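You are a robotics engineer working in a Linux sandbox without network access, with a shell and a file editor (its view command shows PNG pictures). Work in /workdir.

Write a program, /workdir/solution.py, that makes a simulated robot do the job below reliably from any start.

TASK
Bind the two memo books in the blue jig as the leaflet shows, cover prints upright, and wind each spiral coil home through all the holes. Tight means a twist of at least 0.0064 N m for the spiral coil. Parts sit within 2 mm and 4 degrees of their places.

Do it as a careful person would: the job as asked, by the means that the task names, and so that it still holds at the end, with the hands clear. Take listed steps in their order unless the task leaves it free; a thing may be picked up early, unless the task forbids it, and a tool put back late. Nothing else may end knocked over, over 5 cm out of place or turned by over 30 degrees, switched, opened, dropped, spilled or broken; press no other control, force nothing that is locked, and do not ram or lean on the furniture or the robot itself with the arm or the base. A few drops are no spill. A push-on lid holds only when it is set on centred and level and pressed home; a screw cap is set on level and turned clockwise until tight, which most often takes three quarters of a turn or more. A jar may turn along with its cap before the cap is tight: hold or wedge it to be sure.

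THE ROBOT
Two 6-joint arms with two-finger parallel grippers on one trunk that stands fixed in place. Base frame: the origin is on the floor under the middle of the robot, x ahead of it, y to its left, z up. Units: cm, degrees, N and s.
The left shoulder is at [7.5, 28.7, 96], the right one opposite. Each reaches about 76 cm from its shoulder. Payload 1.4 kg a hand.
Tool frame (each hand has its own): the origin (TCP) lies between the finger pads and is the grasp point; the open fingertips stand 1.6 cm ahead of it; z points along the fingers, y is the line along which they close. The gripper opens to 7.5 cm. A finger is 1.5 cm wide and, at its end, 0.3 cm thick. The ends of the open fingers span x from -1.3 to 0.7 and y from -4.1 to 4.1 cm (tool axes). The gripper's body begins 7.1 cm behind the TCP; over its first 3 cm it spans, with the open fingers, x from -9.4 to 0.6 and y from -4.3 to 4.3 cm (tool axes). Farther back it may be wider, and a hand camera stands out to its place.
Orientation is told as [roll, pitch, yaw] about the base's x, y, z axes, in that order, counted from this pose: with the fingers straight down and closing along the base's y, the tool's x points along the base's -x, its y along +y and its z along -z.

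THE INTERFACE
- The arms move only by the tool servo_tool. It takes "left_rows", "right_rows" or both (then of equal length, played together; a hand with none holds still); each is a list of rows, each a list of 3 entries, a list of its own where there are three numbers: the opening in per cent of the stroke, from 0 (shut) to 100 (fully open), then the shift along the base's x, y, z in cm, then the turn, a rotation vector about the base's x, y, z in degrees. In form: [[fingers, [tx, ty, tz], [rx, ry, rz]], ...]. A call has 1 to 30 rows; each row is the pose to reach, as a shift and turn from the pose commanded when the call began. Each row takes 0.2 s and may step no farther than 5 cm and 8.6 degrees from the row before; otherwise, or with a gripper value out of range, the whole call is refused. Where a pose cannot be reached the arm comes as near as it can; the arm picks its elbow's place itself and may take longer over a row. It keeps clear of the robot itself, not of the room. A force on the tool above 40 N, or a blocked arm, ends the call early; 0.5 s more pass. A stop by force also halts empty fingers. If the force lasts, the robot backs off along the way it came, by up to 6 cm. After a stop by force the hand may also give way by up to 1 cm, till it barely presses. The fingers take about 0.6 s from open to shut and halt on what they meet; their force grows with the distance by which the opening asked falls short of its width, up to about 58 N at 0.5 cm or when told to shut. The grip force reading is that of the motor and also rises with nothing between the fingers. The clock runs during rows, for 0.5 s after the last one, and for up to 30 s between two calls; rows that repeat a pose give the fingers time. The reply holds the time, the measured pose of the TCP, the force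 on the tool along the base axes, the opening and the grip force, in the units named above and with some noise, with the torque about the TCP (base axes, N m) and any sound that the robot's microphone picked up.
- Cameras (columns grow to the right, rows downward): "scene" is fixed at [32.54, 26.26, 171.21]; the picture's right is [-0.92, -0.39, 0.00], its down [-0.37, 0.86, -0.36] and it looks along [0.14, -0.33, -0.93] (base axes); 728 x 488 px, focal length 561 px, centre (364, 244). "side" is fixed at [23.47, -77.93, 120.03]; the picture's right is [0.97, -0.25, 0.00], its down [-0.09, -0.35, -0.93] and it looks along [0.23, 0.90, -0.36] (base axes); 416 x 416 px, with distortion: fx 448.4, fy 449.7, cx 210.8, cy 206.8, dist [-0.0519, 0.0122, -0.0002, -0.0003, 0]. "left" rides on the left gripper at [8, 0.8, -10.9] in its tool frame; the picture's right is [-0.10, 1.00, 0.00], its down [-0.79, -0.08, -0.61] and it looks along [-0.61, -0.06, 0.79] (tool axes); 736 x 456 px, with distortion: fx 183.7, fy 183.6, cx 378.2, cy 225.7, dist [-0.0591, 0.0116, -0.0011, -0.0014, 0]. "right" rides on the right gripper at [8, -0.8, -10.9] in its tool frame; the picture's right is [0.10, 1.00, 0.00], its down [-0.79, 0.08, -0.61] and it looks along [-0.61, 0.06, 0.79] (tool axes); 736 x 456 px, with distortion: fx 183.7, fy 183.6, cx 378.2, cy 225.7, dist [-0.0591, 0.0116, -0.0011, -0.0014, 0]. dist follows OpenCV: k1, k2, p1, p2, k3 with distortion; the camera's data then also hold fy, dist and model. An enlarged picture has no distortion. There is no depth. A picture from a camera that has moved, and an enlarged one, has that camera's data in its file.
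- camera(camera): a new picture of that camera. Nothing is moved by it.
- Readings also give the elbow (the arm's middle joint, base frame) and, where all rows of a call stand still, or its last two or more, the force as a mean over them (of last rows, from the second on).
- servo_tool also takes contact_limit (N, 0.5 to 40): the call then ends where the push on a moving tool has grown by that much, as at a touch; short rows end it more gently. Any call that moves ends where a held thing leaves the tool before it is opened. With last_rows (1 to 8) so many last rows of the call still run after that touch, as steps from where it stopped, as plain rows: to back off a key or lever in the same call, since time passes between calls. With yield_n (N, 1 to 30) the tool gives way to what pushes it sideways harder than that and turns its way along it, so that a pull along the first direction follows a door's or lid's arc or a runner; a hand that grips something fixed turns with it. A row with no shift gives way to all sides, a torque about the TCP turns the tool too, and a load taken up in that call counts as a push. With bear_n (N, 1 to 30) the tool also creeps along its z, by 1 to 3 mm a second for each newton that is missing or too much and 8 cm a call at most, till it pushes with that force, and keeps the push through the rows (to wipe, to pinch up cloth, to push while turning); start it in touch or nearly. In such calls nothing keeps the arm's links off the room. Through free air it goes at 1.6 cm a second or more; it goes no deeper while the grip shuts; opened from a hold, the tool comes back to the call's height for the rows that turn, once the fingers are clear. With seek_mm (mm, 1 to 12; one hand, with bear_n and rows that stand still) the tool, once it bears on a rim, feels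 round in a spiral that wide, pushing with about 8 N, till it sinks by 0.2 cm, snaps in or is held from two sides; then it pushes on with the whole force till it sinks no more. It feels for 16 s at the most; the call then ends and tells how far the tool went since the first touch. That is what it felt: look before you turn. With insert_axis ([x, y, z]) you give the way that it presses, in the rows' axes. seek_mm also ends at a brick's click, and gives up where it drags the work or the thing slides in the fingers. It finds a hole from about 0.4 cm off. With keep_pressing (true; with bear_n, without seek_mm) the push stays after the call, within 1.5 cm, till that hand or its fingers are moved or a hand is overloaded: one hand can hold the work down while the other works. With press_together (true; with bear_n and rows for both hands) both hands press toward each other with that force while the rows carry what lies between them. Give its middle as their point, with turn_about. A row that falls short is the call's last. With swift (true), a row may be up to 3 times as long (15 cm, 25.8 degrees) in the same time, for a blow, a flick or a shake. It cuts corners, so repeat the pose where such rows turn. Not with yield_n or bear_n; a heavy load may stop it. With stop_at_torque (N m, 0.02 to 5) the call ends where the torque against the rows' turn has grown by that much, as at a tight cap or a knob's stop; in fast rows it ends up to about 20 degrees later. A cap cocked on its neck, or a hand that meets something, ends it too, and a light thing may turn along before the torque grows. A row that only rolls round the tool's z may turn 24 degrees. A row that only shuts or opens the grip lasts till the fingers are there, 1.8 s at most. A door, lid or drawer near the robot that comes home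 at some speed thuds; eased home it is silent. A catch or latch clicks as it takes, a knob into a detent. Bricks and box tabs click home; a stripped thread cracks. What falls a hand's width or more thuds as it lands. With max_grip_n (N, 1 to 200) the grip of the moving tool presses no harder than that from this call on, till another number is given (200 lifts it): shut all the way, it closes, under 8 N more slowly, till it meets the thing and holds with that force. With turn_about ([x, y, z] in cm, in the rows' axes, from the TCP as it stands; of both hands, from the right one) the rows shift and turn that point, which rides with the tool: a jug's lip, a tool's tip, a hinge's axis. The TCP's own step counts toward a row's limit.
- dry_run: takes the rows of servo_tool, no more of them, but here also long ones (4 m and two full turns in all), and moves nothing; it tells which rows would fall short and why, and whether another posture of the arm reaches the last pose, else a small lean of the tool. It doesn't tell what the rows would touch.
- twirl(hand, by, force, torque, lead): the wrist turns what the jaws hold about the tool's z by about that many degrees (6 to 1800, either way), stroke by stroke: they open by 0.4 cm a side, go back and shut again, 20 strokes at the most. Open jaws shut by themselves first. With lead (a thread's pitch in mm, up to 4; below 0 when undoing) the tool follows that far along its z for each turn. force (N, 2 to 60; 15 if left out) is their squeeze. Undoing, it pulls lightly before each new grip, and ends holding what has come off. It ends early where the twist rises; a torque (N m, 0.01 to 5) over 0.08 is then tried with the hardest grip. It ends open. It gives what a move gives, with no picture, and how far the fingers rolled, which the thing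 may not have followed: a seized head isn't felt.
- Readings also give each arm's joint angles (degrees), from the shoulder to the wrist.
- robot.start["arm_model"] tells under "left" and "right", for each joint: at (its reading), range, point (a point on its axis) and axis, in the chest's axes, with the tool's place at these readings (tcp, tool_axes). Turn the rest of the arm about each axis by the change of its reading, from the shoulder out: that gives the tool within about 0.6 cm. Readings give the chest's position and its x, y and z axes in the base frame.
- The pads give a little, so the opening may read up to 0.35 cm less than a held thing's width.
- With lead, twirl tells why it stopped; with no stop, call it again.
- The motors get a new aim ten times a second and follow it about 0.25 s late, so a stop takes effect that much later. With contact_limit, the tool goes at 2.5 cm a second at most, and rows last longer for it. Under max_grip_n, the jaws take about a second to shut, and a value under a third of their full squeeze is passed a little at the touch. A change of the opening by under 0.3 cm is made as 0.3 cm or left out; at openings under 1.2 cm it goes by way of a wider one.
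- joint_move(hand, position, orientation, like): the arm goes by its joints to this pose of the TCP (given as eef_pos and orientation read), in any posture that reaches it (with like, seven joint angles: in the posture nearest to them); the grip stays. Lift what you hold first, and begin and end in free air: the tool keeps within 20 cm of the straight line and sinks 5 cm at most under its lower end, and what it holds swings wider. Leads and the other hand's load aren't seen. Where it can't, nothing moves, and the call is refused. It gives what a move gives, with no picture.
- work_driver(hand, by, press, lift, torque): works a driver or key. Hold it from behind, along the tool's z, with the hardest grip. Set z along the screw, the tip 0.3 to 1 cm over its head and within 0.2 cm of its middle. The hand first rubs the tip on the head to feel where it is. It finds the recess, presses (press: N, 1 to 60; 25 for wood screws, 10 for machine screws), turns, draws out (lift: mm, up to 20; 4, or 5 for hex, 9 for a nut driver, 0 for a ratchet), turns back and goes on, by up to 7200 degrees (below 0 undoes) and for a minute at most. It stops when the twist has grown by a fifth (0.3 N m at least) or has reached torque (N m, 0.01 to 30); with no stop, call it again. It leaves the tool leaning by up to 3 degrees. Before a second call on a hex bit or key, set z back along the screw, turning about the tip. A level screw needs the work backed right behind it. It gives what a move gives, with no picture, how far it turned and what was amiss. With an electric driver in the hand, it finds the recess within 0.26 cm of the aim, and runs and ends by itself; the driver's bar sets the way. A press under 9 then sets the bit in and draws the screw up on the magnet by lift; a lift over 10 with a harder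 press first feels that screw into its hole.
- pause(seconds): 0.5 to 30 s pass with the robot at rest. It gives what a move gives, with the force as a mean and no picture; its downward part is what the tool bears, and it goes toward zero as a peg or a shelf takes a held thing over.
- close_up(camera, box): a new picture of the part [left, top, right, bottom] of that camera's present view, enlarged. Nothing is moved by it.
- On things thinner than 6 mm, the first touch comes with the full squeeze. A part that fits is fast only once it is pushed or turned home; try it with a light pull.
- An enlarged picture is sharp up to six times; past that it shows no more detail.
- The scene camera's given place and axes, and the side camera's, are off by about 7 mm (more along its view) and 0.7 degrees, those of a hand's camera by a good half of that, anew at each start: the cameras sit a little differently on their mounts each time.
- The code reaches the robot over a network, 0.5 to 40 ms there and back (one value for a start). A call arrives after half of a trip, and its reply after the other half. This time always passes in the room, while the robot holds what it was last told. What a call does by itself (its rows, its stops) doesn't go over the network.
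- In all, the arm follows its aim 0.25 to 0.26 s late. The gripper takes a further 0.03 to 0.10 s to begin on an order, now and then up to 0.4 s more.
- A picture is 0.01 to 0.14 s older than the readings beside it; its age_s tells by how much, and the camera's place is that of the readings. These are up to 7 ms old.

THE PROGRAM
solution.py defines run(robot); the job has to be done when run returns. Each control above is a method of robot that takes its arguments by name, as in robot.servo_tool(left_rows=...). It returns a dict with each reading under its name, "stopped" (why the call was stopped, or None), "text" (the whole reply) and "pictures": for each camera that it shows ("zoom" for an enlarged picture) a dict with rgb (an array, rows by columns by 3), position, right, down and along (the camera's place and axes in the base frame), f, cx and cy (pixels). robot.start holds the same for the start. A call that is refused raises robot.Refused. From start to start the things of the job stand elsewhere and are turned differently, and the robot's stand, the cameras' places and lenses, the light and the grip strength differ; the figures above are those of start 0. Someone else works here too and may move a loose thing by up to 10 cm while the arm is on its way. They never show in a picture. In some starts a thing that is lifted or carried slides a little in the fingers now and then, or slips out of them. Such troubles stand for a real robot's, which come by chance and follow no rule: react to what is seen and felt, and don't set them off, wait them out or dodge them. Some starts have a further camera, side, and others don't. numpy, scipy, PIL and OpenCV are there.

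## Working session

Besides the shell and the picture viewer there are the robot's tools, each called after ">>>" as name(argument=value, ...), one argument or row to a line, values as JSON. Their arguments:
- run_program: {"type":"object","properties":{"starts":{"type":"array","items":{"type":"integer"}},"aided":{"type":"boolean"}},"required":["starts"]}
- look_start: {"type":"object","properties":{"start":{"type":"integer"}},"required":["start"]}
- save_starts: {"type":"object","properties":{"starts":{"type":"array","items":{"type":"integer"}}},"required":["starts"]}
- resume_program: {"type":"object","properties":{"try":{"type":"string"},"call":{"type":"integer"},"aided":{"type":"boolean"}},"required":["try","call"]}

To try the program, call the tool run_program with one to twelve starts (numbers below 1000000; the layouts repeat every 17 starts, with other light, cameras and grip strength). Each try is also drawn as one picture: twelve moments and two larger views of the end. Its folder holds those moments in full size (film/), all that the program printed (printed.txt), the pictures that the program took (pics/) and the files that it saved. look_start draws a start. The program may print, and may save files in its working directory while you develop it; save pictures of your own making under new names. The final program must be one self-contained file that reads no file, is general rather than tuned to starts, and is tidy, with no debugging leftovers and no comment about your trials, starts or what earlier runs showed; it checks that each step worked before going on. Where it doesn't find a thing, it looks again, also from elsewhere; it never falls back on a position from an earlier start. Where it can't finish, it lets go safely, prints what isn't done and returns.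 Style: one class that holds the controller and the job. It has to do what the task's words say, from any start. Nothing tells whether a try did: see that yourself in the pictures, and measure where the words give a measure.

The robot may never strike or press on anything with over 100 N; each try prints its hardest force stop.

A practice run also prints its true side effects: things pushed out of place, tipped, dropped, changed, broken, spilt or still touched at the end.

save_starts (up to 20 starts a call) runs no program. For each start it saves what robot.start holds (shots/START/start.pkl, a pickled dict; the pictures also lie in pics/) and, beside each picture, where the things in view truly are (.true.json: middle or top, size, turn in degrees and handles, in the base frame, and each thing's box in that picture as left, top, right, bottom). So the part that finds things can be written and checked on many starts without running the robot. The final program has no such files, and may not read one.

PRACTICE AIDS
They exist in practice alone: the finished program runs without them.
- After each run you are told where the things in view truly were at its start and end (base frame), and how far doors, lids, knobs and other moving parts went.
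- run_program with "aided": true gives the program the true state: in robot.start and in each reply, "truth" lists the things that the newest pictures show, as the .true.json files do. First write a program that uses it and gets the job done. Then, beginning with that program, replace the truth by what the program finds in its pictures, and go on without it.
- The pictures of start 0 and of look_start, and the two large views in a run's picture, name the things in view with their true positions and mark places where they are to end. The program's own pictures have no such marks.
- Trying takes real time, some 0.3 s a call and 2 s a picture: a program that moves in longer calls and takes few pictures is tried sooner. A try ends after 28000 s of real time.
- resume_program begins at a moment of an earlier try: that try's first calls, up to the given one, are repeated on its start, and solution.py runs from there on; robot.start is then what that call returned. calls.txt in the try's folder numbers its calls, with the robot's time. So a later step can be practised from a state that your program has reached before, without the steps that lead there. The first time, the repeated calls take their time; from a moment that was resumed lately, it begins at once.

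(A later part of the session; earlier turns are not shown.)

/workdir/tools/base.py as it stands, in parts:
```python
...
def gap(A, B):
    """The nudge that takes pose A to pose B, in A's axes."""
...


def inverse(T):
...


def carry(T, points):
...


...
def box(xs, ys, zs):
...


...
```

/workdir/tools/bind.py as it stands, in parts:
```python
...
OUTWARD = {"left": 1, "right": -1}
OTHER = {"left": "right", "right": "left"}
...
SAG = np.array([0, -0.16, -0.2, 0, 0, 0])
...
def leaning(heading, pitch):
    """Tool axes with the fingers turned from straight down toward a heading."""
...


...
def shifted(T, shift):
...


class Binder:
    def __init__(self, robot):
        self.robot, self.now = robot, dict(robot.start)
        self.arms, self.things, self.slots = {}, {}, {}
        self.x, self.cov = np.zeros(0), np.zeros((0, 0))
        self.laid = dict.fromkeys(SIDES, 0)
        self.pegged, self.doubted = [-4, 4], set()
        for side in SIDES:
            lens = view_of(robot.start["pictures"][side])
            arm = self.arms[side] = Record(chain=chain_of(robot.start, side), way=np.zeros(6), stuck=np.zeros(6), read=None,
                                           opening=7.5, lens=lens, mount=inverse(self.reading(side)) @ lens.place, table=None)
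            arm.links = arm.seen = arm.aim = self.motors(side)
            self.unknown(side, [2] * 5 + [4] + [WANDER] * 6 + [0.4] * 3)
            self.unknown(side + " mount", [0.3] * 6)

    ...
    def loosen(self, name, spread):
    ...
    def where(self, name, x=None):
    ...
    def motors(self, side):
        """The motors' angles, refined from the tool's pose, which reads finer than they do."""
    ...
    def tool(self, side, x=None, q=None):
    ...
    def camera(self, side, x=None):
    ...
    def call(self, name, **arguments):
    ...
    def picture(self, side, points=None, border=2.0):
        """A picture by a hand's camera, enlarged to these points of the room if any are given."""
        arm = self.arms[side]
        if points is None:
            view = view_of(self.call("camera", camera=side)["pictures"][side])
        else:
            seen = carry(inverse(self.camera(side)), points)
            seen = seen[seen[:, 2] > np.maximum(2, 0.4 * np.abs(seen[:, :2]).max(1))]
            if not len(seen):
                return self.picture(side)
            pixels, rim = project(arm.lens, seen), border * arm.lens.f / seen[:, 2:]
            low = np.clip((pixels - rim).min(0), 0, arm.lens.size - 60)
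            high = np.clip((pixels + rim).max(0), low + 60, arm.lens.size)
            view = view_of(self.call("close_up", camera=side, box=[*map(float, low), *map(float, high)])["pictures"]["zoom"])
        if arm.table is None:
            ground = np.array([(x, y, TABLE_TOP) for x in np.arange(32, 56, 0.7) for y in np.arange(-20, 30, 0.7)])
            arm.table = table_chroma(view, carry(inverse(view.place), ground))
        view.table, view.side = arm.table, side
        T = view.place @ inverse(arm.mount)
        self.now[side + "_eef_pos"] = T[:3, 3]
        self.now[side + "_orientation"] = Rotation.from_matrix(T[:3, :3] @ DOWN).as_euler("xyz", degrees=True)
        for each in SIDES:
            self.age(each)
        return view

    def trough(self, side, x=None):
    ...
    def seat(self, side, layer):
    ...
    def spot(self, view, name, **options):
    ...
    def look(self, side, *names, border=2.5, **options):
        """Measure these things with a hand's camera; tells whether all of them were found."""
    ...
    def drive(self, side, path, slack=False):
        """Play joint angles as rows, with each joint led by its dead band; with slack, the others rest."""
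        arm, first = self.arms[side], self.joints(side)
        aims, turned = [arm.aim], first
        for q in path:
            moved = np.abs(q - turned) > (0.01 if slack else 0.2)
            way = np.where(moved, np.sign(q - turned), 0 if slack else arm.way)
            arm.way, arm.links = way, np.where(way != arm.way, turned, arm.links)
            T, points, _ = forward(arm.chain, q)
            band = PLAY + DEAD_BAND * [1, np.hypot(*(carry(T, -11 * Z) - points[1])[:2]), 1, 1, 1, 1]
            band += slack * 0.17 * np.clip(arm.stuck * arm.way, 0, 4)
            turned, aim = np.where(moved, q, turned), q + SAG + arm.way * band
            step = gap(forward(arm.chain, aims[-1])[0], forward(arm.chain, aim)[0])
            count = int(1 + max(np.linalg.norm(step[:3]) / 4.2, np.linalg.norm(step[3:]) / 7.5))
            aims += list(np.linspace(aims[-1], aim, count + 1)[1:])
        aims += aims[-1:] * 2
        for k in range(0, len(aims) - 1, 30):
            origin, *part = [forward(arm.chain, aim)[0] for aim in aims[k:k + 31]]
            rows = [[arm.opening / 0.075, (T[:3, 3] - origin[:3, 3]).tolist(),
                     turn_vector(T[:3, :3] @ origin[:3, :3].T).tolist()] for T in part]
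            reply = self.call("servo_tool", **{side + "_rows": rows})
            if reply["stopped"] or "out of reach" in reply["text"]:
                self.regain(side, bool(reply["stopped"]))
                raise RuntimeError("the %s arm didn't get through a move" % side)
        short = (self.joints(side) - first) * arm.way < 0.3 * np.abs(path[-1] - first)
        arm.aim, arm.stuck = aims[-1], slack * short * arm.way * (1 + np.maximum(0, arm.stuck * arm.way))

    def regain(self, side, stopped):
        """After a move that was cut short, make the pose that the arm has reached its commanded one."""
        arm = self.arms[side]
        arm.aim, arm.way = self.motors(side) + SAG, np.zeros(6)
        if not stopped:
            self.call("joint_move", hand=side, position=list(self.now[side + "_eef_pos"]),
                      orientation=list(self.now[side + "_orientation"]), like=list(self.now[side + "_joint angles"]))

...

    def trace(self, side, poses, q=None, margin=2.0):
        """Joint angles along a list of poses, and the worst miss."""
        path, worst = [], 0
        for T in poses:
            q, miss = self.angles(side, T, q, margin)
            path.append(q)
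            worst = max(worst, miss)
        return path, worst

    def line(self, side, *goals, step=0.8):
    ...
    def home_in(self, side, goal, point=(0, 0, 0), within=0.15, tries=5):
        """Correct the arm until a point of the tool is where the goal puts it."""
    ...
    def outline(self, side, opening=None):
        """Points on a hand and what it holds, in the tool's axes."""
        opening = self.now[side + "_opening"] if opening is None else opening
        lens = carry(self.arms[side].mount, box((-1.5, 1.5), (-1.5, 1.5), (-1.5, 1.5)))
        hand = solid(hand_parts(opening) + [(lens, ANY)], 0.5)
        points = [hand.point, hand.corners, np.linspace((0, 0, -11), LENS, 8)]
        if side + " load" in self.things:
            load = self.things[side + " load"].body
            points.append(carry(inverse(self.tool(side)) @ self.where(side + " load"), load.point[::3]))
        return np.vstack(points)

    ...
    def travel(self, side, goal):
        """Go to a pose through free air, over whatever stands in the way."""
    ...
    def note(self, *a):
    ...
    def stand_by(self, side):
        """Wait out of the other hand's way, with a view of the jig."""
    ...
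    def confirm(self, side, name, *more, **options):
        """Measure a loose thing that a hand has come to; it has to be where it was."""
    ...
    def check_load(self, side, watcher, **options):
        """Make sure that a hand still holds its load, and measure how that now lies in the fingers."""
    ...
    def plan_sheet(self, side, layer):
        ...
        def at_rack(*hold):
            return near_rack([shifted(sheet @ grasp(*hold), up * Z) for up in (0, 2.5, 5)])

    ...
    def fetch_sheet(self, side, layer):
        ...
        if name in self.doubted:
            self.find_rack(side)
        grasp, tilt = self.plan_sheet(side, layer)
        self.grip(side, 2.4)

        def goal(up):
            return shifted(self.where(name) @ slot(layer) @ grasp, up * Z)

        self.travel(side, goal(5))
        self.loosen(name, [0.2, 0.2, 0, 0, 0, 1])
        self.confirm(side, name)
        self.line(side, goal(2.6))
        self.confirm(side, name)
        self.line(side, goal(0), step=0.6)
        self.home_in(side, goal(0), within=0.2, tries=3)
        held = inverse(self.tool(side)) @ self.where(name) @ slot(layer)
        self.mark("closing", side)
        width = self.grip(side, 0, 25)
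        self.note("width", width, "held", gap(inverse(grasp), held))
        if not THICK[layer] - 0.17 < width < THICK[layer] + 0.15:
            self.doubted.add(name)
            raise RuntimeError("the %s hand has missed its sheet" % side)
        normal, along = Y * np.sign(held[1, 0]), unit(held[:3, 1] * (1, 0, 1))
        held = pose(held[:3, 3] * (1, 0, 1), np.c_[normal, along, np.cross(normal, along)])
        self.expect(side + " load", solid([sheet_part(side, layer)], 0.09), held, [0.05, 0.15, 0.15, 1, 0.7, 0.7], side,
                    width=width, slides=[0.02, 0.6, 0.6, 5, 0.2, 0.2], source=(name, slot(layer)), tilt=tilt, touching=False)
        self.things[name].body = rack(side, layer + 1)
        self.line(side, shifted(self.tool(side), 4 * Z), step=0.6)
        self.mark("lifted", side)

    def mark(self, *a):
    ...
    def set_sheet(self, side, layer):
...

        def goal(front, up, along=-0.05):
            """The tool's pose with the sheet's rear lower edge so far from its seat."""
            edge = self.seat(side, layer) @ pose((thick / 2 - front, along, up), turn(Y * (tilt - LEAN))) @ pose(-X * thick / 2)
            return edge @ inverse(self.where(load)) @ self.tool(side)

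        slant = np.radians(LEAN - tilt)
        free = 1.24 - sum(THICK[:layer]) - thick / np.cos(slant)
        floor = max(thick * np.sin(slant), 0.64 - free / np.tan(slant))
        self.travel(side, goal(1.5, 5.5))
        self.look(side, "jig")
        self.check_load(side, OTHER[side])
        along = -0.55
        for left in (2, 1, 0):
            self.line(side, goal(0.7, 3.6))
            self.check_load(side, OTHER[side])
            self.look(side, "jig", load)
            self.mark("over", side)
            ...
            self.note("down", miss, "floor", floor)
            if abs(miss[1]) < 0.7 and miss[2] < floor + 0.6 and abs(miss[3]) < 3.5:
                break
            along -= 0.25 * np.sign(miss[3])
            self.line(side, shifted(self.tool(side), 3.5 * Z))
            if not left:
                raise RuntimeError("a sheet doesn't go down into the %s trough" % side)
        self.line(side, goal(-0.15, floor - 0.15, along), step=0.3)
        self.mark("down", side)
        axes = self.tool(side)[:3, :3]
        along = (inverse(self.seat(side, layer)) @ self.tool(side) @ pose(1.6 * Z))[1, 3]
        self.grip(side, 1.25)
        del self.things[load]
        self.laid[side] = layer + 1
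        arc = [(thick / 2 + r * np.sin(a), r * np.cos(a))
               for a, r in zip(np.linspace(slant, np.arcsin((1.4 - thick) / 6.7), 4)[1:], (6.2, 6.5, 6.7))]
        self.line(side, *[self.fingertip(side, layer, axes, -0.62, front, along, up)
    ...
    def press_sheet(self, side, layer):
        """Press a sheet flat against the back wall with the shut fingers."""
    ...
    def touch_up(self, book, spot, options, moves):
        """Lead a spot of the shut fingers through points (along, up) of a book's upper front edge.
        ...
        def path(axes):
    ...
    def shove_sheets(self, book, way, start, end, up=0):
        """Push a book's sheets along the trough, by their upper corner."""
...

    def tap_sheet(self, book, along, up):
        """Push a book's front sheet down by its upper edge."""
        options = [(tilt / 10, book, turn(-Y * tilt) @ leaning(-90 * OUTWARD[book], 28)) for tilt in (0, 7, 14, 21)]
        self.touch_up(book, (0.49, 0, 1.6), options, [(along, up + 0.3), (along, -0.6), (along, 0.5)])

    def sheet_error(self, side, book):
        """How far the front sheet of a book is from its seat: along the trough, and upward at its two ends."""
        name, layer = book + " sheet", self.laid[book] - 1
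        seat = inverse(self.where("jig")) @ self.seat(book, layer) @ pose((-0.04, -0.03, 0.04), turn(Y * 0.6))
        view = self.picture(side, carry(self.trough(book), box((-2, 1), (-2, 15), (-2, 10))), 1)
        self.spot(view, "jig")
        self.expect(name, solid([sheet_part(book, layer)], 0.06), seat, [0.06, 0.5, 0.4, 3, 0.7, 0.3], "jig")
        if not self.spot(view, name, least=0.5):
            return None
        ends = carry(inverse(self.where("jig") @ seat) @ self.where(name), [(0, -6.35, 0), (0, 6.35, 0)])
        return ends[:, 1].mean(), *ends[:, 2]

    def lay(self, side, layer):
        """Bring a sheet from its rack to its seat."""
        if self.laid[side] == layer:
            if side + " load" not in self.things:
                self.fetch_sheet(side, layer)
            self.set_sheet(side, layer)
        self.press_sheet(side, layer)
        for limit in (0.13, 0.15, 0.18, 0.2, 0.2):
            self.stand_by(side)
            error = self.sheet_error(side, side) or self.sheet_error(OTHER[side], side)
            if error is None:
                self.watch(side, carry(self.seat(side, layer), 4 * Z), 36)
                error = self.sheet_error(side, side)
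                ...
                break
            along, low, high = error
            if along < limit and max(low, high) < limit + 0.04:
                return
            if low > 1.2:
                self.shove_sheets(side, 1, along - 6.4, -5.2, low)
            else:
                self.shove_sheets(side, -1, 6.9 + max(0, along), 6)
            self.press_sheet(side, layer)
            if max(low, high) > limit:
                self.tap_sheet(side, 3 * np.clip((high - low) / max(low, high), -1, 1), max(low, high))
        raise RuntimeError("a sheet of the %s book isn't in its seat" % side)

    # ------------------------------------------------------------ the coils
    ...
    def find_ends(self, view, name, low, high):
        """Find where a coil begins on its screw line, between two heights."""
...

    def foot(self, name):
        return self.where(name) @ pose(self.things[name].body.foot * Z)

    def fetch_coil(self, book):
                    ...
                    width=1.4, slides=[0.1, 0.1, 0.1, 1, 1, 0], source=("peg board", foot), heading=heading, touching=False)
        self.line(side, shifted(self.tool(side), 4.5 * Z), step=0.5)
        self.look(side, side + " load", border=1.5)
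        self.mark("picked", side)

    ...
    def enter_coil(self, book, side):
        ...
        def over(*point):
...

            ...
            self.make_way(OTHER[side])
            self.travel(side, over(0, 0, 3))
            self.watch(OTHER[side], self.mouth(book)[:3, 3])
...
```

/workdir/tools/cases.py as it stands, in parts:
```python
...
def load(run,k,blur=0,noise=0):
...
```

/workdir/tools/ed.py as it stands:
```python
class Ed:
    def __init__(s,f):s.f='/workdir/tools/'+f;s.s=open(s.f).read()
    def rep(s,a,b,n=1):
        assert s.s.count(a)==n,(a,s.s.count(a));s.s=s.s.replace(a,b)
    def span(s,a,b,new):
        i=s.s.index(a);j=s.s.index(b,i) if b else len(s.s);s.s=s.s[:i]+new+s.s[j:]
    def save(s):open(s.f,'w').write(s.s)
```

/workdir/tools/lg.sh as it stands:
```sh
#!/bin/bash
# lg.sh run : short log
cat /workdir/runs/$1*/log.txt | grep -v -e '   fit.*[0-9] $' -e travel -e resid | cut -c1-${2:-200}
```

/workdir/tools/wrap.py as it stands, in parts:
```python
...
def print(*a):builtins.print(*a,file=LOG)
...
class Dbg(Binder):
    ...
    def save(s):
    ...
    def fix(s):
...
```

View /workdir/v/a.png

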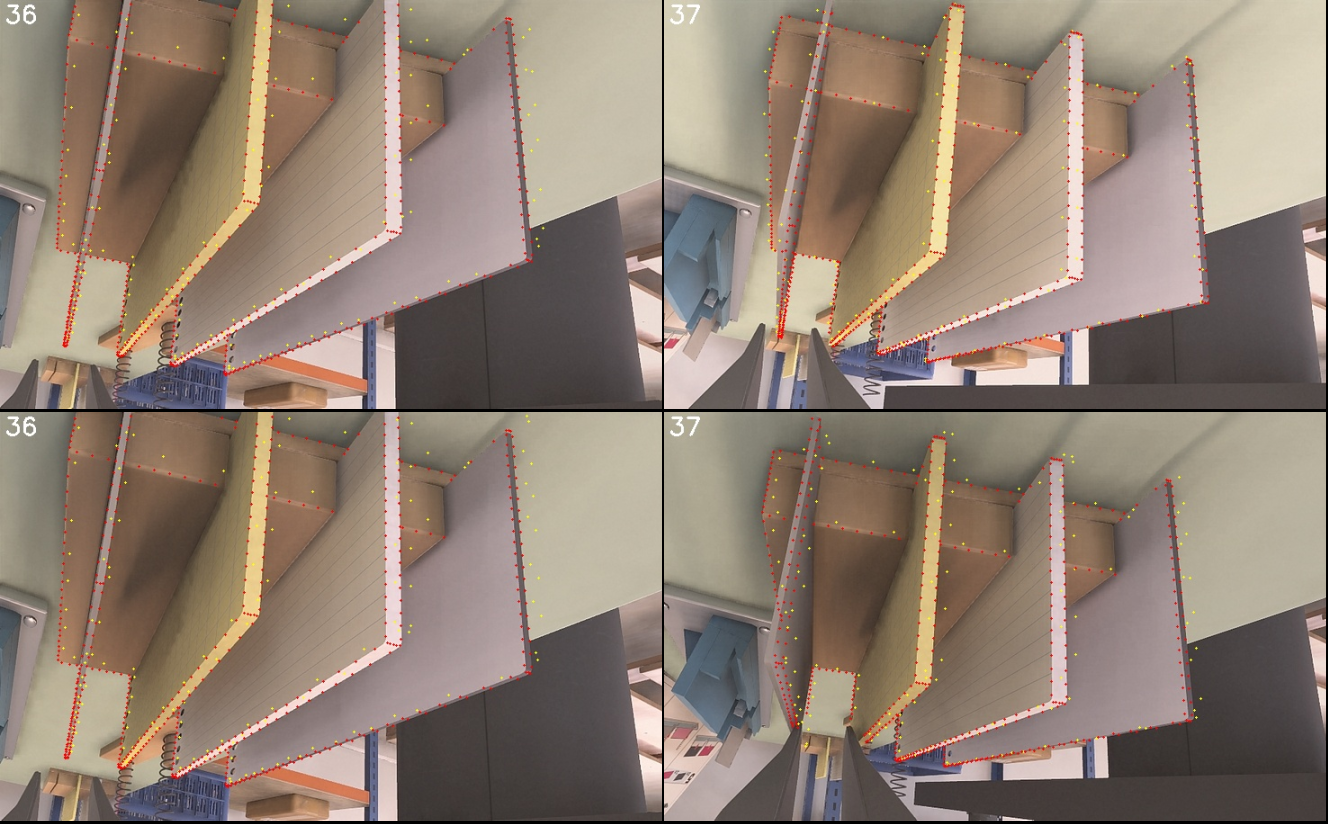

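```bash
cd /workdir/tools; cp bind.py bind_v7.py; python3 - <<'E'
from ed import Ed
e=Ed('bind.py')
e.rep('''            reply = self.call("servo_tool", **{side + "_rows": rows})
            if reply["stopped"] or "out of reach" in reply["text"]:
                self.regain(side, bool(reply["stopped"]))
                raise RuntimeError("the %s arm didn't get through a move" % side)
''','''            if not self.servo(side, rows):
                raise RuntimeError("the %s arm didn't get through a move" % side)
''')
e.span('    def regain(self','    def trace(','''    def servo(self, side, rows, **options):
        """Play rows; where they are cut short, the pose that was reached becomes the commanded one."""
        reply = self.call("servo_tool", **{side + "_rows": rows}, **options)
        short = SIDES if reply["stopped"] else [side] * ("out of reach" in reply["text"])
        for each in short:
            self.arms[each].aim, self.arms[each].way = self.motors(each) + SAG, np.zeros(6)
        if short and not reply["stopped"]:
            self.call("joint_move", hand=side, position=list(self.now[side + "_eef_pos"]),
                      orientation=list(self.now[side + "_orientation"]), like=list(self.now[side + "_joint angles"]))
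        return not short

    def grip(self, side, opening, force=200):
        arm = self.arms[side]
        arm.opening = min(opening, 7.5)
        self.servo(side, [[arm.opening / 0.075, [0, 0, 0], [0, 0, 0]]] * 2, max_grip_n=force)
        return self.now[side + "_opening"]

''')
e.rep('''        for side in SIDES:
            self.stand_by(side)
            self.picture(side)
''','''        for side in sorted(SIDES, key=lambda side: OUTWARD[side] * self.tool(side)[1, 3]):
            self.stand_by(side)
            self.picture(side)
''')
# fetching
e.rep("for up in (0, 2.5, 5)])","for up in (0, 2.5, 5.5)])")
e.rep('''        self.travel(side, goal(5))
        self.loosen(name, [0.2, 0.2, 0, 0, 0, 1])
        self.confirm(side, name)
        self.line(side, goal(2.6))
        self.confirm(side, name)
        self.line(side, goal(0), step=0.6)
''','''        self.travel(side, goal(5.5))
        self.loosen(name, [0.2, 0.2, 0, 0, 0, 1])
        self.confirm(side, name)
        self.line(side, goal(3.6), step=0.5)
        self.confirm(side, name)
        self.home_in(side, goal(3.3), within=0.4, tries=3)
        self.line(side, goal(2), step=0.4)
        self.note("astride", gap(goal(2), self.tool(side)))
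        if abs(gap(goal(2), self.tool(side))[1]) > 0.9:
            raise RuntimeError("the %s hand isn't astride its sheet" % side)
        self.line(side, goal(0), step=0.5)
''')
e.rep("self.line(side, shifted(self.tool(side), 4 * Z), step=0.6)\n        self.mark(\"lifted\"","self.line(side, shifted(self.tool(side), 5.5 * Z), step=0.6)\n        self.mark(\"lifted\"")
e.rep('''            load = self.things[side + " load"].body
            points.append(carry(inverse(self.tool(side)) @ self.where(side + " load"), load.point[::3]))
''','''            held = inverse(self.tool(side)) @ self.where(side + " load")
            points += [carry(held, self.things[side + " load"].body.point[::3] - slip * Z) for slip in (0, 2)]
''')
e.span('        self.travel(side, goal(1.5, 5.5))','        self.mark("down", side)','''        self.travel(side, goal(1.5, 6.5))
        self.look(side, "jig")
        self.loosen(load, [0, 0.5, 1, 0, 0, 0])
        self.check_load(side, OTHER[side])
        clear, abuts = 0.4, free > 0.1         # the last sheet would slide past the end stop: it is shoved there later
        for left in (2, 1, 0):
            along = -0.55 if abuts else clear
            self.line(side, goal(0.7, 3.6, clear))
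            self.check_load(side, OTHER[side])
            self.look(side, "jig", load)
            self.mark("over", side)
            self.home_in(side, goal(0.35, 3.3, clear), point=(inverse(self.tool(side)) @ self.where(load))[:3, 3])
            self.line(side, goal(0.05, 2.6, clear), goal(-0.05, 1.6, clear), goal(-0.1, 1.2, along),
                      goal(-0.15, floor + 0.1, along), step=0.3)
            self.check_load(side, OTHER[side])
            miss = gap(self.seat(side, layer), self.where(load))
            self.note("down", miss, "floor", floor)
            if (-0.45 if abuts else 0.1) < miss[1] < 0.9 and miss[2] < floor + 0.6 and abs(miss[3]) < 3.5:
                break
            clear += 0.25 if miss[1] < clear else -0.15
            self.line(side, shifted(self.tool(side), 3.5 * Z))
            if not left:
                raise RuntimeError("a sheet doesn't go down into the %s trough" % side)
        self.line(side, goal(-0.15, floor - 0.15, along), step=0.3)
''')
e.rep("def goal(front, up, along=-0.05):","def goal(front, up, along=0.0):")
e.span('    def tap_sheet(','    def sheet_error(','''    def tap_sheet(self, book, along, up):
        """Push a book's front sheet down, with the flank of the fingers across its upper edge."""
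        options = [((56 - lean) / 10 + abs(heading) / 40, side, leaning(heading, lean))
                   for side in SIDES for lean in (44, 50, 56) for heading in (-30, -15, 0, 15, 30)]
        self.touch_up(book, (-1.15, 0, 1.05), options, [(along, up + 0.3), (along, -0.5), (along, 0.5)])

''')
e.span('            along, low, high = error','        raise RuntimeError("a sheet of the','''            along, low, high = error
            if -0.22 < along < limit and -0.3 < min(low, high) and max(low, high) < limit + 0.04:
                return
            if low > 1.2 or along < -0.2:
                corner = along - 6.35 + 0.6 * (low - high)
                self.shove_sheets(side, 1, corner - 0.55, max(corner, -6.35) + 0.6, max(0, low))
            elif max(low, high) > limit + 0.04:
                self.tap_sheet(side, 3 * np.clip((high - low) / max(low, high), -1, 1), max(low, high))
            elif along > limit:
                self.shove_sheets(side, -1, 6.9 + along, 6)
            self.press_sheet(side, layer)
''')
e.rep("for limit in (0.13, 0.15, 0.18, 0.2, 0.2):","for limit in (0.13, 0.13, 0.15, 0.18, 0.2, 0.2):")
e.save()
E
cd ..; cat > solution.py <<'E'
import sys; sys.path.insert(0,'/workdir/tools')
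from wrap import *
def run(robot):
    d=Dbg(robot,'/workdir/runs/061_start38/state368.pkl').fix();s='right'
    def show(tag):
        r=robot.camera(camera='scene')
        print(tag,d.n,*[f"{t['name'][:2]} {t['centre']} {t.get('yaw')} {t.get('tilt')}" for t in r['truth'] if t['centre'][1]<8 and t['centre'][0]>58 and t['name'][:2] in('ba','sq','ru','fr')])
    for name in('touch_up','press_sheet'):
        def wrapped(*a,f=getattr(d,name),name=name):f(*a);d.stand_by(s);show(name)
        setattr(d,name,wrapped)
    d.lay('right',3)
E
```

```text
(no output)
```

>>> resume_program(
  try="061_start38",
  call=368,
  aided=true,
)

```text
start 38: the program crashed; ended at 637 s after 6 calls; force stops 0; side effects: none; picture: runs/065_start38/film.png
truly, at the start (base frame, cm): back board middle [49.7, 32.0, 78.4], turned -87.0 degrees; squared block middle [46.1, 31.8, 78.4], turned -87.0 degrees; ruled block middle [42.5, 31.6, 78.4], turned -87.0 degrees; front cover middle [38.9, 31.4, 78.4], turned -87.0 degrees; back board middle [56.1, -10.1, 78.4], turned -80.0 degrees; squared block middle [52.5, -10.7, 78.4], turned -80.0 degrees; ruled block middle [49.0, -11.4, 78.4], turned -80.0 degrees; front cover middle [45.5, -12.0, 78.4], turned -80.0 degrees; spiral coil middle [44.6, 11.0, 80.1], turned -98.0 degrees; spiral coil middle [43.5, 3.1, 80.1], turned -98.0 degrees; sheet rack middle [44.3, 31.7, 75.3], turned -87.0 degrees; peg board middle [44.0, 7.0, 76.1], turned -98.0 degrees; type galley middle [51.5, -65.5, 74.4], turned -90.0 degrees; sheet rack middle [50.8, -11.0, 75.3], turned -80.0 degrees
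truly, at the end (base frame, cm): back board middle [62.4, 17.0, 79.3], turned -90.0 degrees; squared block middle [62.1, 17.0, 79.4], turned -90.0 degrees; ruled block middle [61.7, 17.0, 79.5], turned -90.0 degrees; front cover middle [61.4, 17.0, 79.6], turned -90.0 degrees; back board middle [62.4, 1.6, 79.3], turned -90.0 degrees; squared block middle [62.1, 1.6, 79.4], turned -90.0 degrees; ruled block middle [61.7, 1.6, 79.5], turned -90.0 degrees; front cover middle [61.5, 1.3, 80.3], turned -91.0 degrees; spiral coil middle [44.6, 11.0, 80.1], turned -98.0 degrees; spiral coil middle [43.5, 3.1, 80.1], turned -98.0 degrees; sheet rack middle [51.5, -12.0, 75.3], turned -77.0 degrees; peg board middle [44.0, 7.0, 76.1], turned -98.0 degrees; leaflet middle [78.2, 13.5, 87.3], turned -78.0 degrees; sheet rack middle [44.0, 31.6, 75.3], turned -87.0 degrees; parts bin middle [22.0, 64.0, 109.3], turned 0.0 degrees
Traceback (most recent call last):
  File "solution.py", line 11, in run
    d.lay('right',3)
    ~~~~~^^^^^^^^^^^
  File "/workdir/tools/bind.py", line 698, in lay
    self.press_sheet(side, layer)
    ~~~~~~~~~~~~~~~~^^^^^^^^^^^^^
  File "solution.py", line 9, in wrapped
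    def wrapped(*a,f=getattr(d,name),name=name):f(*a);d.stand_by(s);show(name)
                                                ~^^^^
  File "/workdir/tools/bind.py", line 643, in press_sheet
    self.mark("pressed", side)
    ~~~~~~~~~^^^^^^^^^^^^^^^^^
  File "/workdir/tools/wrap.py", line 36, in mark
    print(f'== {what} {side} call {s.n} t={s.now["time"]}');s.save()
                                                            ~~~~~~^^
  File "/workdir/tools/wrap.py", line 34, in save
    pickle.dump({k:v for k,v in s.__dict__.items() if k not in('robot','note_fit')}|{'now':{k:v for k,v in s.now.items() if k!='pictures'}},open(f'state{s.n}.pkl','wb'))
    ~~~~~~~~~~~^^^^^^^^^^^^^^^^^^^^^^^^^^^^^^^^^^^^^^^^^^^^^^^^^^^^^^^^^^^^^^^^^^^^^^^^^^^^^^^^^^^^^^^^^^^^^^^^^^^^^^^^^^^^^^^^^^^^^^^^^^^^^^^^^^^^^^^^^^^^^^^^^^^^^^^^^^
AttributeError: Can't get local object 'run.<locals>.wrapped'
```

```bash
cd /workdir; tools/lg.sh 065
```

```text
   plan press 0.73 [22, 28, 0]
== pressed right call 374 t=636.8
```

```bash
cd /workdir/tools; python3 - <<'E'
from ed import Ed
e=Ed('bind.py')
e.rep("self.travel(side, goal(1.5, 6.5))","self.travel(side, goal(2.5, 6.3))")
e.rep("self.travel(side, over(0, 0, 3))","self.travel(side, over(0, 0, 3.8))")
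e.rep('''        self.line(side, shifted(self.tool(side), 4.5 * Z), step=0.5)
        self.look(side, side + " load", border=1.5)
''','''        self.line(side, shifted(self.tool(side), 5 * Z), step=0.5)
        slid = body.foot - self.sight_coil(side, side)
        self.note("slid", slid)
        if slid > 0.7:
            self.line(side, shifted(self.tool(side), slid * Z), step=0.5)
''')
e.rep('''    def foot(self, name):''','''    def sight_coil(self, side, watcher):
        """Measure the coil in a hand, which may have slid down in the fingers; gives where it begins."""
        load = side + " load"
        view = self.picture(watcher, carry(self.foot(load), box((-1, 1), (-1, 1), (-4, 10))), 1)
        self.spot(view, load)
        return self.find_ends(view, load, self.things[load].body.foot - 4, self.things[load].body.foot + 0.5)

    def foot(self, name):''')
e.rep('''            for each in SIDES:
                self.look(each, cover, load)
''','''            for each in SIDES:
                self.look(each, cover, load)
            self.sight_coil(side, side)
''')
e.save()
e=Ed('wrap.py')
e.rep("if k not in('robot','note_fit')}","if k not in('robot','note_fit') and not callable(v)}")
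e.save()
E
```

```text
(no output)
```

>>> resume_program(
  try="061_start38",
  call=368,
  aided=true,
)

```text
start 38: the program crashed; ended at 940 s after 145 calls; force stops 0; side effects: none; picture: runs/066_start38/film.png
truly, at the start (base frame, cm): back board middle [49.7, 32.0, 78.4], turned -87.0 degrees; squared block middle [46.1, 31.8, 78.4], turned -87.0 degrees; ruled block middle [42.5, 31.6, 78.4], turned -87.0 degrees; front cover middle [38.9, 31.4, 78.4], turned -87.0 degrees; back board middle [56.1, -10.1, 78.4], turned -80.0 degrees; squared block middle [52.5, -10.7, 78.4], turned -80.0 degrees; ruled block middle [49.0, -11.4, 78.4], turned -80.0 degrees; front cover middle [45.5, -12.0, 78.4], turned -80.0 degrees; spiral coil middle [44.6, 11.0, 80.1], turned -98.0 degrees; spiral coil middle [43.5, 3.1, 80.1], turned -98.0 degrees; sheet rack middle [44.3, 31.7, 75.3], turned -87.0 degrees; peg board middle [44.0, 7.0, 76.1], turned -98.0 degrees; type galley middle [51.5, -65.5, 74.4], turned -90.0 degrees; sheet rack middle [50.8, -11.0, 75.3], turned -80.0 degrees
truly, at the end (base frame, cm): back board middle [62.4, 17.0, 79.3], turned -90.0 degrees; squared block middle [62.1, 17.0, 79.4], turned -90.0 degrees; ruled block middle [61.7, 17.0, 79.5], turned -90.0 degrees; front cover middle [61.4, 17.0, 79.6], turned -90.0 degrees; back board middle [62.3, 1.6, 79.4], turned -91.0 degrees; squared block middle [62.0, 1.6, 79.4], turned -91.0 degrees; ruled block middle [61.6, 1.6, 79.6], turned -91.0 degrees; front cover middle [61.5, 1.3, 80.3], turned -91.0 degrees; spiral coil middle [44.6, 11.0, 80.1], turned -98.0 degrees; spiral coil middle [43.5, 3.1, 80.1], turned -98.0 degrees; sheet rack middle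 [44.0, 31.6, 75.3], turned -87.0 degrees; sheet rack middle [51.5, -12.0, 75.3], turned -77.0 degrees; peg board middle [44.0, 7.0, 76.1], turned -98.0 degrees; leaflet middle [78.2, 13.5, 87.3], turned -78.0 degrees; parts bin middle [22.0, 64.0, 109.3], turned 0.0 degrees
Traceback (most recent call last):
  File "solution.py", line 11, in run
    d.lay('right',3)
    ~~~~~^^^^^^^^^^^
  File "/workdir/tools/bind.py", line 719, in lay
    raise RuntimeError("a sheet of the %s book isn't in its seat" % side)
RuntimeError: a sheet of the right book isn't in its seat
```

```bash
cd /workdir; tools/lg.sh 066
```

```text
   plan press 0.73 [22, 28, 0]
== pressed right call 374 t=636.9
press_sheet 375 ba [62.4, 1.6, 79.3] -90.0 15 sq [62.1, 1.6, 79.4] -90.0 15 ru [61.7, 1.6, 79.5] -90.0 15 fr [61.5, 1.3, 80.3] -91.0 15
   error right 3 [-0.35  0.81  0.36]
   touch 2.3 right [-6.99  3.11 -6.99  0.81 -5.75  0.81 -6.45  0.81 -6.45  3.11]
touch_up 390 ba [62.3, 1.6, 79.4] -91.0 15 sq [62.0, 1.6, 79.4] -91.0 15 ru [61.6, 1.6, 79.5] -91.0 15 fr [61.5, 1.3, 80.3] -91.0 15
   plan press 0.8 [22, 28, 0]
== pressed right call 396 t=687.6
press_sheet 397 ba [62.3, 1.6, 79.4] -91.0 15 sq [62.0, 1.6, 79.4] -91.0 15 ru [61.6, 1.6, 79.5] -91.0 15 fr [61.5, 1.3, 80.3] -91.0 15
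   error right 3 [-0.36  0.83  0.37]
   touch 2.32 right [-6.99  3.13 -6.99  0.83 -5.75  0.83 -6.45  0.83 -6.45  3.13]
touch_up 408 ba [62.3, 1.6, 79.4] -91.0 15 sq [62.0, 1.6, 79.4] -91.0 15 ru [61.6, 1.6, 79.5] -91.0 15 fr [61.5, 1.3, 80.3] -91.0 15
   plan press 0.88 [22, 28, 0]
== pressed right call 414 t=733.3
press_sheet 415 ba [62.3, 1.6, 79.4] -91.0 15 sq [62.0, 1.6, 79.4] -91.0 15 ru [61.6, 1.6, 79.5] -91.0 15 fr [61.5, 1.3, 80.3] -91.0 15
   error right 3 [-0.37  0.83  0.36]
   touch 2.31 right [-6.98  3.13 -6.98  0.83 -5.75  0.83 -6.45  0.83 -6.45  3.13]
touch_up 429 ba [62.3, 1.6, 79.4] -91.0 15 sq [62.0, 1.6, 79.4] -91.0 15 ru [61.6, 1.6, 79.5] -91.0 15 fr [61.5, 1.3, 80.3] -91.0 15
   plan press 0.95 [22, 28, 0]
== pressed right call 435 t=783.2
press_sheet 436 ba [62.3, 1.6, 79.4] -91.0 15 sq [62.0, 1.6, 79.4] -91.0 15 ru [61.6, 1.6, 79.6] -91.0 15 fr [61.5, 1.3, 80.3] -91.0 15
   error right 3 [-0.36  0.84  0.35]
   touch 2.3 right [-6.97  3.14 -6.97  0.84 -5.75  0.84 -6.45  0.84 -6.45  3.14]
touch_up 451 ba [62.3, 1.6, 79.4] -91.0 15 sq [62.0, 1.6, 79.4] -91.0 15 ru [61.6, 1.6, 79.6] -91.0 15 fr [61.5, 1.3, 80.3] -91.0 15
   plan press 0.98 [22, 28, 0]
== pressed right call 457 t=834.4
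press_sheet 458 ba [62.3, 1.6, 79.4] -91.0 15 sq [62.0, 1.6, 79.4] -91.0 15 ru [61.6, 1.6, 79.6] -91.0 15 fr [61.5, 1.3, 80.3] -91.0 15
   error right 3 [-0.36  0.84  0.31]
   touch 2.29 right [-6.94  3.14 -6.94  0.84 -5.75  0.84 -6.45  0.84 -6.45  3.14]
touch_up 471 ba [62.3, 1.6, 79.4] -91.0 15 sq [62.0, 1.6, 79.4] -91.0 15 ru [61.6, 1.6, 79.6] -91.0 15 fr [61.5, 1.3, 80.3] -91.0 15
   plan press 0.99 [22, 28, 0]
== pressed right call 477 t=882.6
press_sheet 478 ba [62.3, 1.6, 79.4] -91.0 15 sq [62.0, 1.6, 79.4] -91.0 15 ru [61.6, 1.6, 79.6] -91.0 15 fr [61.5, 1.3, 80.3] -91.0 15
   error right 3 [-0.35  0.85  0.31]
   touch 2.29 right [-6.92  3.15 -6.92  0.85 -5.75  0.85 -6.45  0.85 -6.45  3.15]
touch_up 493 ba [62.3, 1.6, 79.4] -91.0 15 sq [62.0, 1.6, 79.4] -91.0 15 ru [61.6, 1.6, 79.6] -91.0 15 fr [61.5, 1.3, 80.3] -91.0 15
   plan press 1.01 [22, 28, 0]
== pressed right call 499 t=933.9
press_sheet 500 ba [62.3, 1.6, 79.4] -91.0 15 sq [62.0, 1.6, 79.4] -91.0 15 ru [61.6, 1.6, 79.6] -91.0 15 fr [61.5, 1.3, 80.3] -91.0 15
```

```bash
cd /workdir; cat > solution.py <<'E'
import sys; sys.path.insert(0,'/workdir/tools')
from wrap import *
def run(robot):
    d=Dbg(robot,'/workdir/runs/061_start38/state368.pkl').fix();s='right'
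    def show(tag):
        r=d.picture('left',carry(d.trough(s),box((-2,1),(-2,5),(0,11))),1);cv2.imwrite(f'peek{d.n}.jpg',r.rgb[...,::-1])
        print(tag,d.n,carry(inverse(d.seat(s,3))@d.tool(s),(-.3,.4,.7)),d.now['right_ft_force'],*[f"{t['name'][:2]} {t['centre']} {t.get('yaw')} {t.get('tilt')}" for t in d.now['truth'] if t['centre'][1]<8 and t['centre'][0]>58 and t['name'][:2] in('ba','fr')])
    line=d.line
    def each(side,*goals,**k):
        show('before')
        for g in goals:line(side,g,**k);show('line')
    d.line=each
    d.stand_by(s);print(d.sheet_error(s,s))
    d.make_way=d.stand_by
    d.shove_sheets(s,1,-6.99,-5.75,.81)
E
```

```text
(no output)
```

>>> resume_program(
  try="061_start38",
  call=368,
  aided=true,
)

```text
start 38: the program ran to its end; ended at 655 s after 18 calls; force stops 0; side effects: none; picture: runs/067_start38/film.png
truly, at the start (base frame, cm): back board middle [49.7, 32.0, 78.4], turned -87.0 degrees; squared block middle [46.1, 31.8, 78.4], turned -87.0 degrees; ruled block middle [42.5, 31.6, 78.4], turned -87.0 degrees; front cover middle [38.9, 31.4, 78.4], turned -87.0 degrees; back board middle [56.1, -10.1, 78.4], turned -80.0 degrees; squared block middle [52.5, -10.7, 78.4], turned -80.0 degrees; ruled block middle [49.0, -11.4, 78.4], turned -80.0 degrees; front cover middle [45.5, -12.0, 78.4], turned -80.0 degrees; spiral coil middle [44.6, 11.0, 80.1], turned -98.0 degrees; spiral coil middle [43.5, 3.1, 80.1], turned -98.0 degrees; sheet rack middle [44.3, 31.7, 75.3], turned -87.0 degrees; peg board middle [44.0, 7.0, 76.1], turned -98.0 degrees; type galley middle [51.5, -65.5, 74.4], turned -90.0 degrees; sheet rack middle [50.8, -11.0, 75.3], turned -80.0 degrees
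truly, at the end (base frame, cm): back board middle [62.4, 17.0, 79.3], turned -90.0 degrees; squared block middle [62.1, 17.0, 79.4], turned -90.0 degrees; ruled block middle [61.7, 17.0, 79.5], turned -90.0 degrees; front cover middle [61.4, 17.0, 79.6], turned -90.0 degrees; back board middle [62.3, 1.6, 79.4], turned -91.0 degrees; squared block middle [62.0, 1.6, 79.4], turned -91.0 degrees; ruled block middle [61.6, 1.6, 79.5], turned -91.0 degrees; front cover middle [61.5, 1.3, 80.3], turned -91.0 degrees; spiral coil middle [44.6, 11.0, 80.1], turned -98.0 degrees; spiral coil middle [43.5, 3.1, 80.1], turned -98.0 degrees; sheet rack middle [44.0, 31.6, 75.3], turned -87.0 degrees; sheet rack middle [51.5, -12.0, 75.3], turned -77.0 degrees; peg board middle [44.0, 7.0, 76.1], turned -98.0 degrees; leaflet middle [78.2, 13.5, 87.3], turned -78.0 degrees; parts bin middle [22.0, 64.0, 109.3], turned 0.0 degrees
```

```bash
cd /workdir; cut -c1-200 runs/067*/log.txt; python3 tools/fm.py 067 3 0.65 'peek*'
```

```text
   travel right room 2.32 need 1.4 0 0 q [33.96  8.67 93.88 41.83 88.01 -3.78]
   fit157 r jig [ 0.14 -0.01 -0.19 -0.1   0.21 -0.02] sd [0.04 0.02 0.04 0.12 0.47 0.13] share 0.78 surprise 1 
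   fit158 r right sheet [ 0.01 -0.23  0.6  -1.96 -0.7  -0.45] sd [0.68 0.27 0.19 0.67 1.19 2.25] share 0.86 surprise 6 
(np.float64(-0.3542188418469747), np.float64(0.8105646663676755), np.float64(0.3806321645504834))
   touch 2.31 right [-6.99  3.11 -6.99  0.81 -5.75  0.81 -6.45  0.81 -6.45  3.11]
   travel left room 6.84 need 2.0 0 0 q [  2.16  -3.1  105.09  48.01  70.27 -31.23]
   travel right room 1.97 need 1.82 0 0 q [ 26.96  59.43  50.74  30.58 110.03  20.22]
   fit159 r jig [ 0.42  0.    0.45  0.13 -0.53 -0.03] sd [0.01 0.01 0.01 0.1  0.34 0.09] share 0.73 surprise 1 
before 376 [-0.04 -7.02 10.27] [4.9, 3.3, -1.1] ba [62.4, 1.6, 79.3] -90.0 15 fr [61.5, 1.3, 80.3] -91.0 15
line 378 [-0.09 -7.    8.13] [8.7, 4.7, -1.0] ba [62.4, 1.6, 79.3] -90.0 15 fr [61.5, 1.3, 80.3] -91.0 15
line 380 [-0.08 -6.6   8.2 ] [-9.6, -6.2, 0.4] ba [62.3, 1.6, 79.4] -91.0 15 fr [61.5, 1.3, 80.3] -91.0 15
line 382 [-0.4  -6.58  8.  ] [8.7, 4.1, -1.0] ba [62.3, 1.6, 79.4] -91.0 15 fr [61.5, 1.3, 80.3] -91.0 15
line 384 [-0.03 -6.47 10.84] [-4.2, -2.6, 0.8] ba [62.3, 1.6, 79.4] -91.0 15 fr [61.5, 1.3, 80.3] -91.0 15
   travel right room 2.16 need 1.79 0 0 q [33.94  8.7  93.81 41.77 88.03 -3.79]
   travel left room 6.83 need 2.0 0 0 q [  2.14  -3.07 105.06  48.03  70.25 -31.27]
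```

View /workdir/v/a.png

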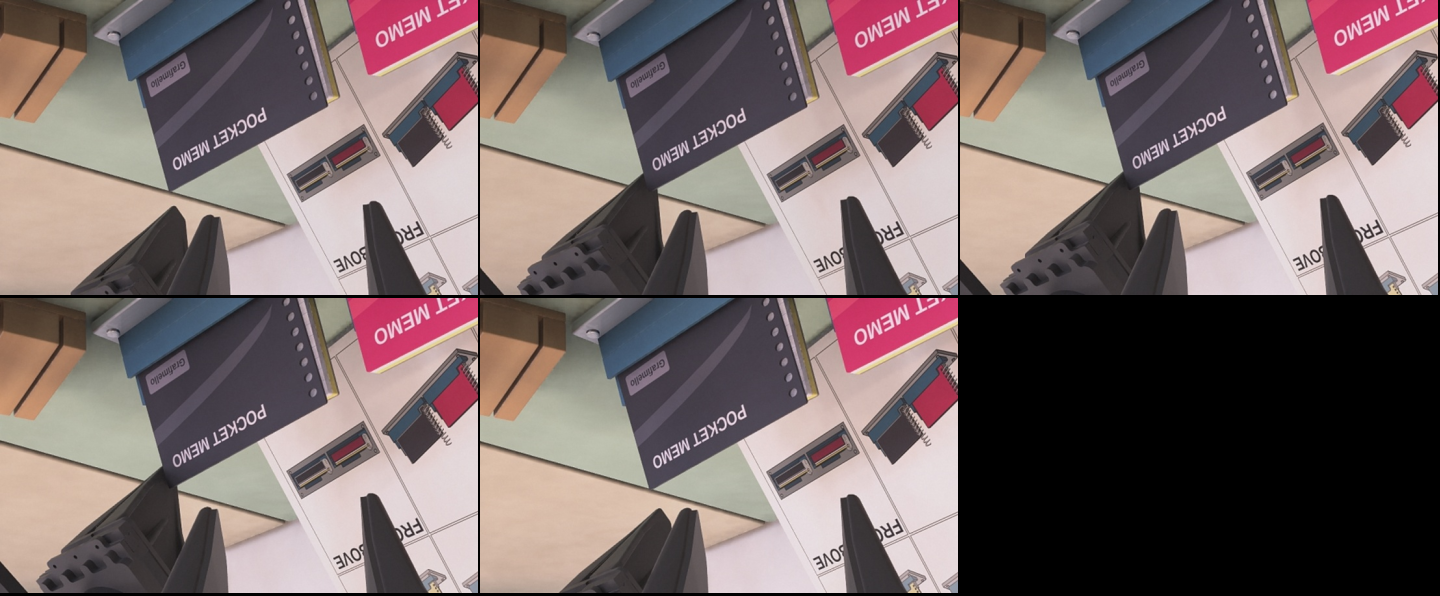

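```bash
cd /workdir/tools; python3 - <<'E'
from ed import Ed
e=Ed('bind.py')
e.rep('''                corner = along - 6.35 + 0.6 * (low - high)
                self.shove_sheets(side, 1, corner - 0.55, max(corner, -6.35) + 0.6, max(0, low))
''','''                self.shove_sheets(side, 1, along - 6.9 + 0.6 * (low - high), -5, max(0, low, 0.6 + low / 2))
''')
e.save()
E
cd ..; cat > solution.py <<'E'
import sys; sys.path.insert(0,'/workdir/tools')
from wrap import *
def run(robot):
    d=Dbg(robot,'/workdir/runs/061_start38/state368.pkl').fix();s='right'
    def show(tag):
        r=robot.camera(camera='scene')
        print(tag,d.n,*[f"{t['name'][:2]} {t['centre']} {t.get('yaw')} {t.get('tilt')}" for t in r['truth'] if t['centre'][1]<8 and t['centre'][0]>58 and t['name'][:2] in('ba','sq','ru','fr')])
    for name in('touch_up',):
        def wrapped(*a,f=getattr(d,name),name=name):f(*a);show(name)
        setattr(d,name,wrapped)
    try:d.lay('right',3)
    except RuntimeError as e:print(e)
    d.tap_sheet('right',0,0.3);print(d.sheet_error(s,s))
E
```

```text
(no output)
```

>>> resume_program(
  try="061_start38",
  call=368,
  aided=true,
)

```text
start 38: the program ran to its end; ended at 964 s after 145 calls; force stops 0; side effects: none; picture: runs/068_start38/film.png
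truly, at the start (base frame, cm): back board middle [49.7, 32.0, 78.4], turned -87.0 degrees; squared block middle [46.1, 31.8, 78.4], turned -87.0 degrees; ruled block middle [42.5, 31.6, 78.4], turned -87.0 degrees; front cover middle [38.9, 31.4, 78.4], turned -87.0 degrees; back board middle [56.1, -10.1, 78.4], turned -80.0 degrees; squared block middle [52.5, -10.7, 78.4], turned -80.0 degrees; ruled block middle [49.0, -11.4, 78.4], turned -80.0 degrees; front cover middle [45.5, -12.0, 78.4], turned -80.0 degrees; spiral coil middle [44.6, 11.0, 80.1], turned -98.0 degrees; spiral coil middle [43.5, 3.1, 80.1], turned -98.0 degrees; sheet rack middle [44.3, 31.7, 75.3], turned -87.0 degrees; peg board middle [44.0, 7.0, 76.1], turned -98.0 degrees; type galley middle [51.5, -65.5, 74.4], turned -90.0 degrees; sheet rack middle [50.8, -11.0, 75.3], turned -80.0 degrees
truly, at the end (base frame, cm): back board middle [62.4, 17.0, 79.3], turned -90.0 degrees; squared block middle [62.1, 17.0, 79.4], turned -90.0 degrees; ruled block middle [61.7, 17.0, 79.5], turned -90.0 degrees; front cover middle [61.4, 17.0, 79.6], turned -90.0 degrees; back board middle [62.3, 1.6, 79.4], turned -91.0 degrees; squared block middle [62.0, 1.6, 79.4], turned -91.0 degrees; ruled block middle [61.6, 1.6, 79.5], turned -91.0 degrees; front cover middle [61.5, 1.5, 80.3], turned -90.0 degrees; spiral coil middle [44.6, 11.0, 80.1], turned -98.0 degrees; spiral coil middle [43.5, 3.1, 80.1], turned -98.0 degrees; sheet rack middle [44.0, 31.6, 75.3], turned -87.0 degrees; sheet rack middle [51.5, -12.0, 75.3], turned -77.0 degrees; peg board middle [44.0, 7.0, 76.1], turned -98.0 degrees; leaflet middle [78.2, 13.5, 87.3], turned -78.0 degrees; parts bin middle [22.0, 64.0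, 109.3], turned 0.0 degrees
```

```bash
cd /workdir; tools/lg.sh 068 | grep -v -e pressed -e 'plan press'
```

```text
   error right 3 [-0.35  0.81  0.37]
   touch 2.3 right [-6.99  3.31 -6.99  1.01 -5.    1.01 -5.7   1.01 -5.7   3.31]
touch_up 388 ba [62.3, 1.6, 79.4] -91.0 15 sq [62.0, 1.6, 79.4] -91.0 15 ru [61.6, 1.6, 79.5] -91.0 15 fr [61.5, 1.3, 80.3] -91.0 15
   error right 3 [-0.36  0.86  0.35]
   touch 2.31 right [-6.96  3.33 -6.96  1.03 -5.    1.03 -5.7   1.03 -5.7   3.33]
touch_up 408 ba [62.3, 1.6, 79.4] -91.0 15 sq [62.0, 1.6, 79.4] -91.0 15 ru [61.6, 1.6, 79.5] -91.0 15 fr [61.5, 1.3, 80.3] -91.0 15
   error right 3 [-0.35  0.92  0.3 ]
   touch 2.3 right [-6.88  3.36 -6.88  1.06 -5.    1.06 -5.7   1.06 -5.7   3.36]
touch_up 428 ba [62.3, 1.6, 79.4] -91.0 15 sq [62.0, 1.6, 79.4] -91.0 15 ru [61.6, 1.6, 79.5] -91.0 15 fr [61.5, 1.4, 80.3] -90.0 15
   error right 3 [-0.35  1.    0.21]
   touch 2.32 right [-6.78  3.4  -6.78  1.1  -5.    1.1  -5.7   1.1  -5.7   3.4 ]
touch_up 446 ba [62.3, 1.6, 79.4] -91.0 15 sq [62.0, 1.6, 79.4] -91.0 15 ru [61.6, 1.6, 79.5] -91.0 15 fr [61.5, 1.4, 80.3] -90.0 16
   error right 3 [-0.35  1.07  0.13]
   touch 2.3 right [-6.69  3.43 -6.69  1.13 -5.    1.13 -5.7   1.13 -5.7   3.43]
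touch_up 466 ba [62.3, 1.6, 79.4] -91.0 15 sq [62.0, 1.6, 79.4] -91.0 15 ru [61.6, 1.6, 79.5] -91.0 15 fr [61.5, 1.5, 80.3] -90.0 15
   error right 3 [-0.34  1.05  0.08]
   touch 2.31 right [-6.66  3.42 -6.66  1.12 -5.    1.12 -5.7   1.12 -5.7   3.42]
touch_up 486 ba [62.3, 1.6, 79.4] -91.0 15 sq [62.0, 1.6, 79.4] -91.0 15 ru [61.6, 1.6, 79.5] -91.0 15 fr [61.5, 1.5, 80.3] -90.0 16
a sheet of the right book isn't in its seat
   touch 0.0 left [ 0.   2.9  0.   0.6  0.  -0.5  0.   0.5  0.   2.8]
touch_up 505 ba [62.3, 1.6, 79.4] -91.0 15 sq [62.0, 1.6, 79.4] -91.0 15 ru [61.6, 1.6, 79.5] -91.0 15 fr [61.5, 1.5, 80.3] -90.0 15
(np.float64(-0.3381032300302378), np.float64(1.0368789916918646), np.float64(0.05362870610294107))
```

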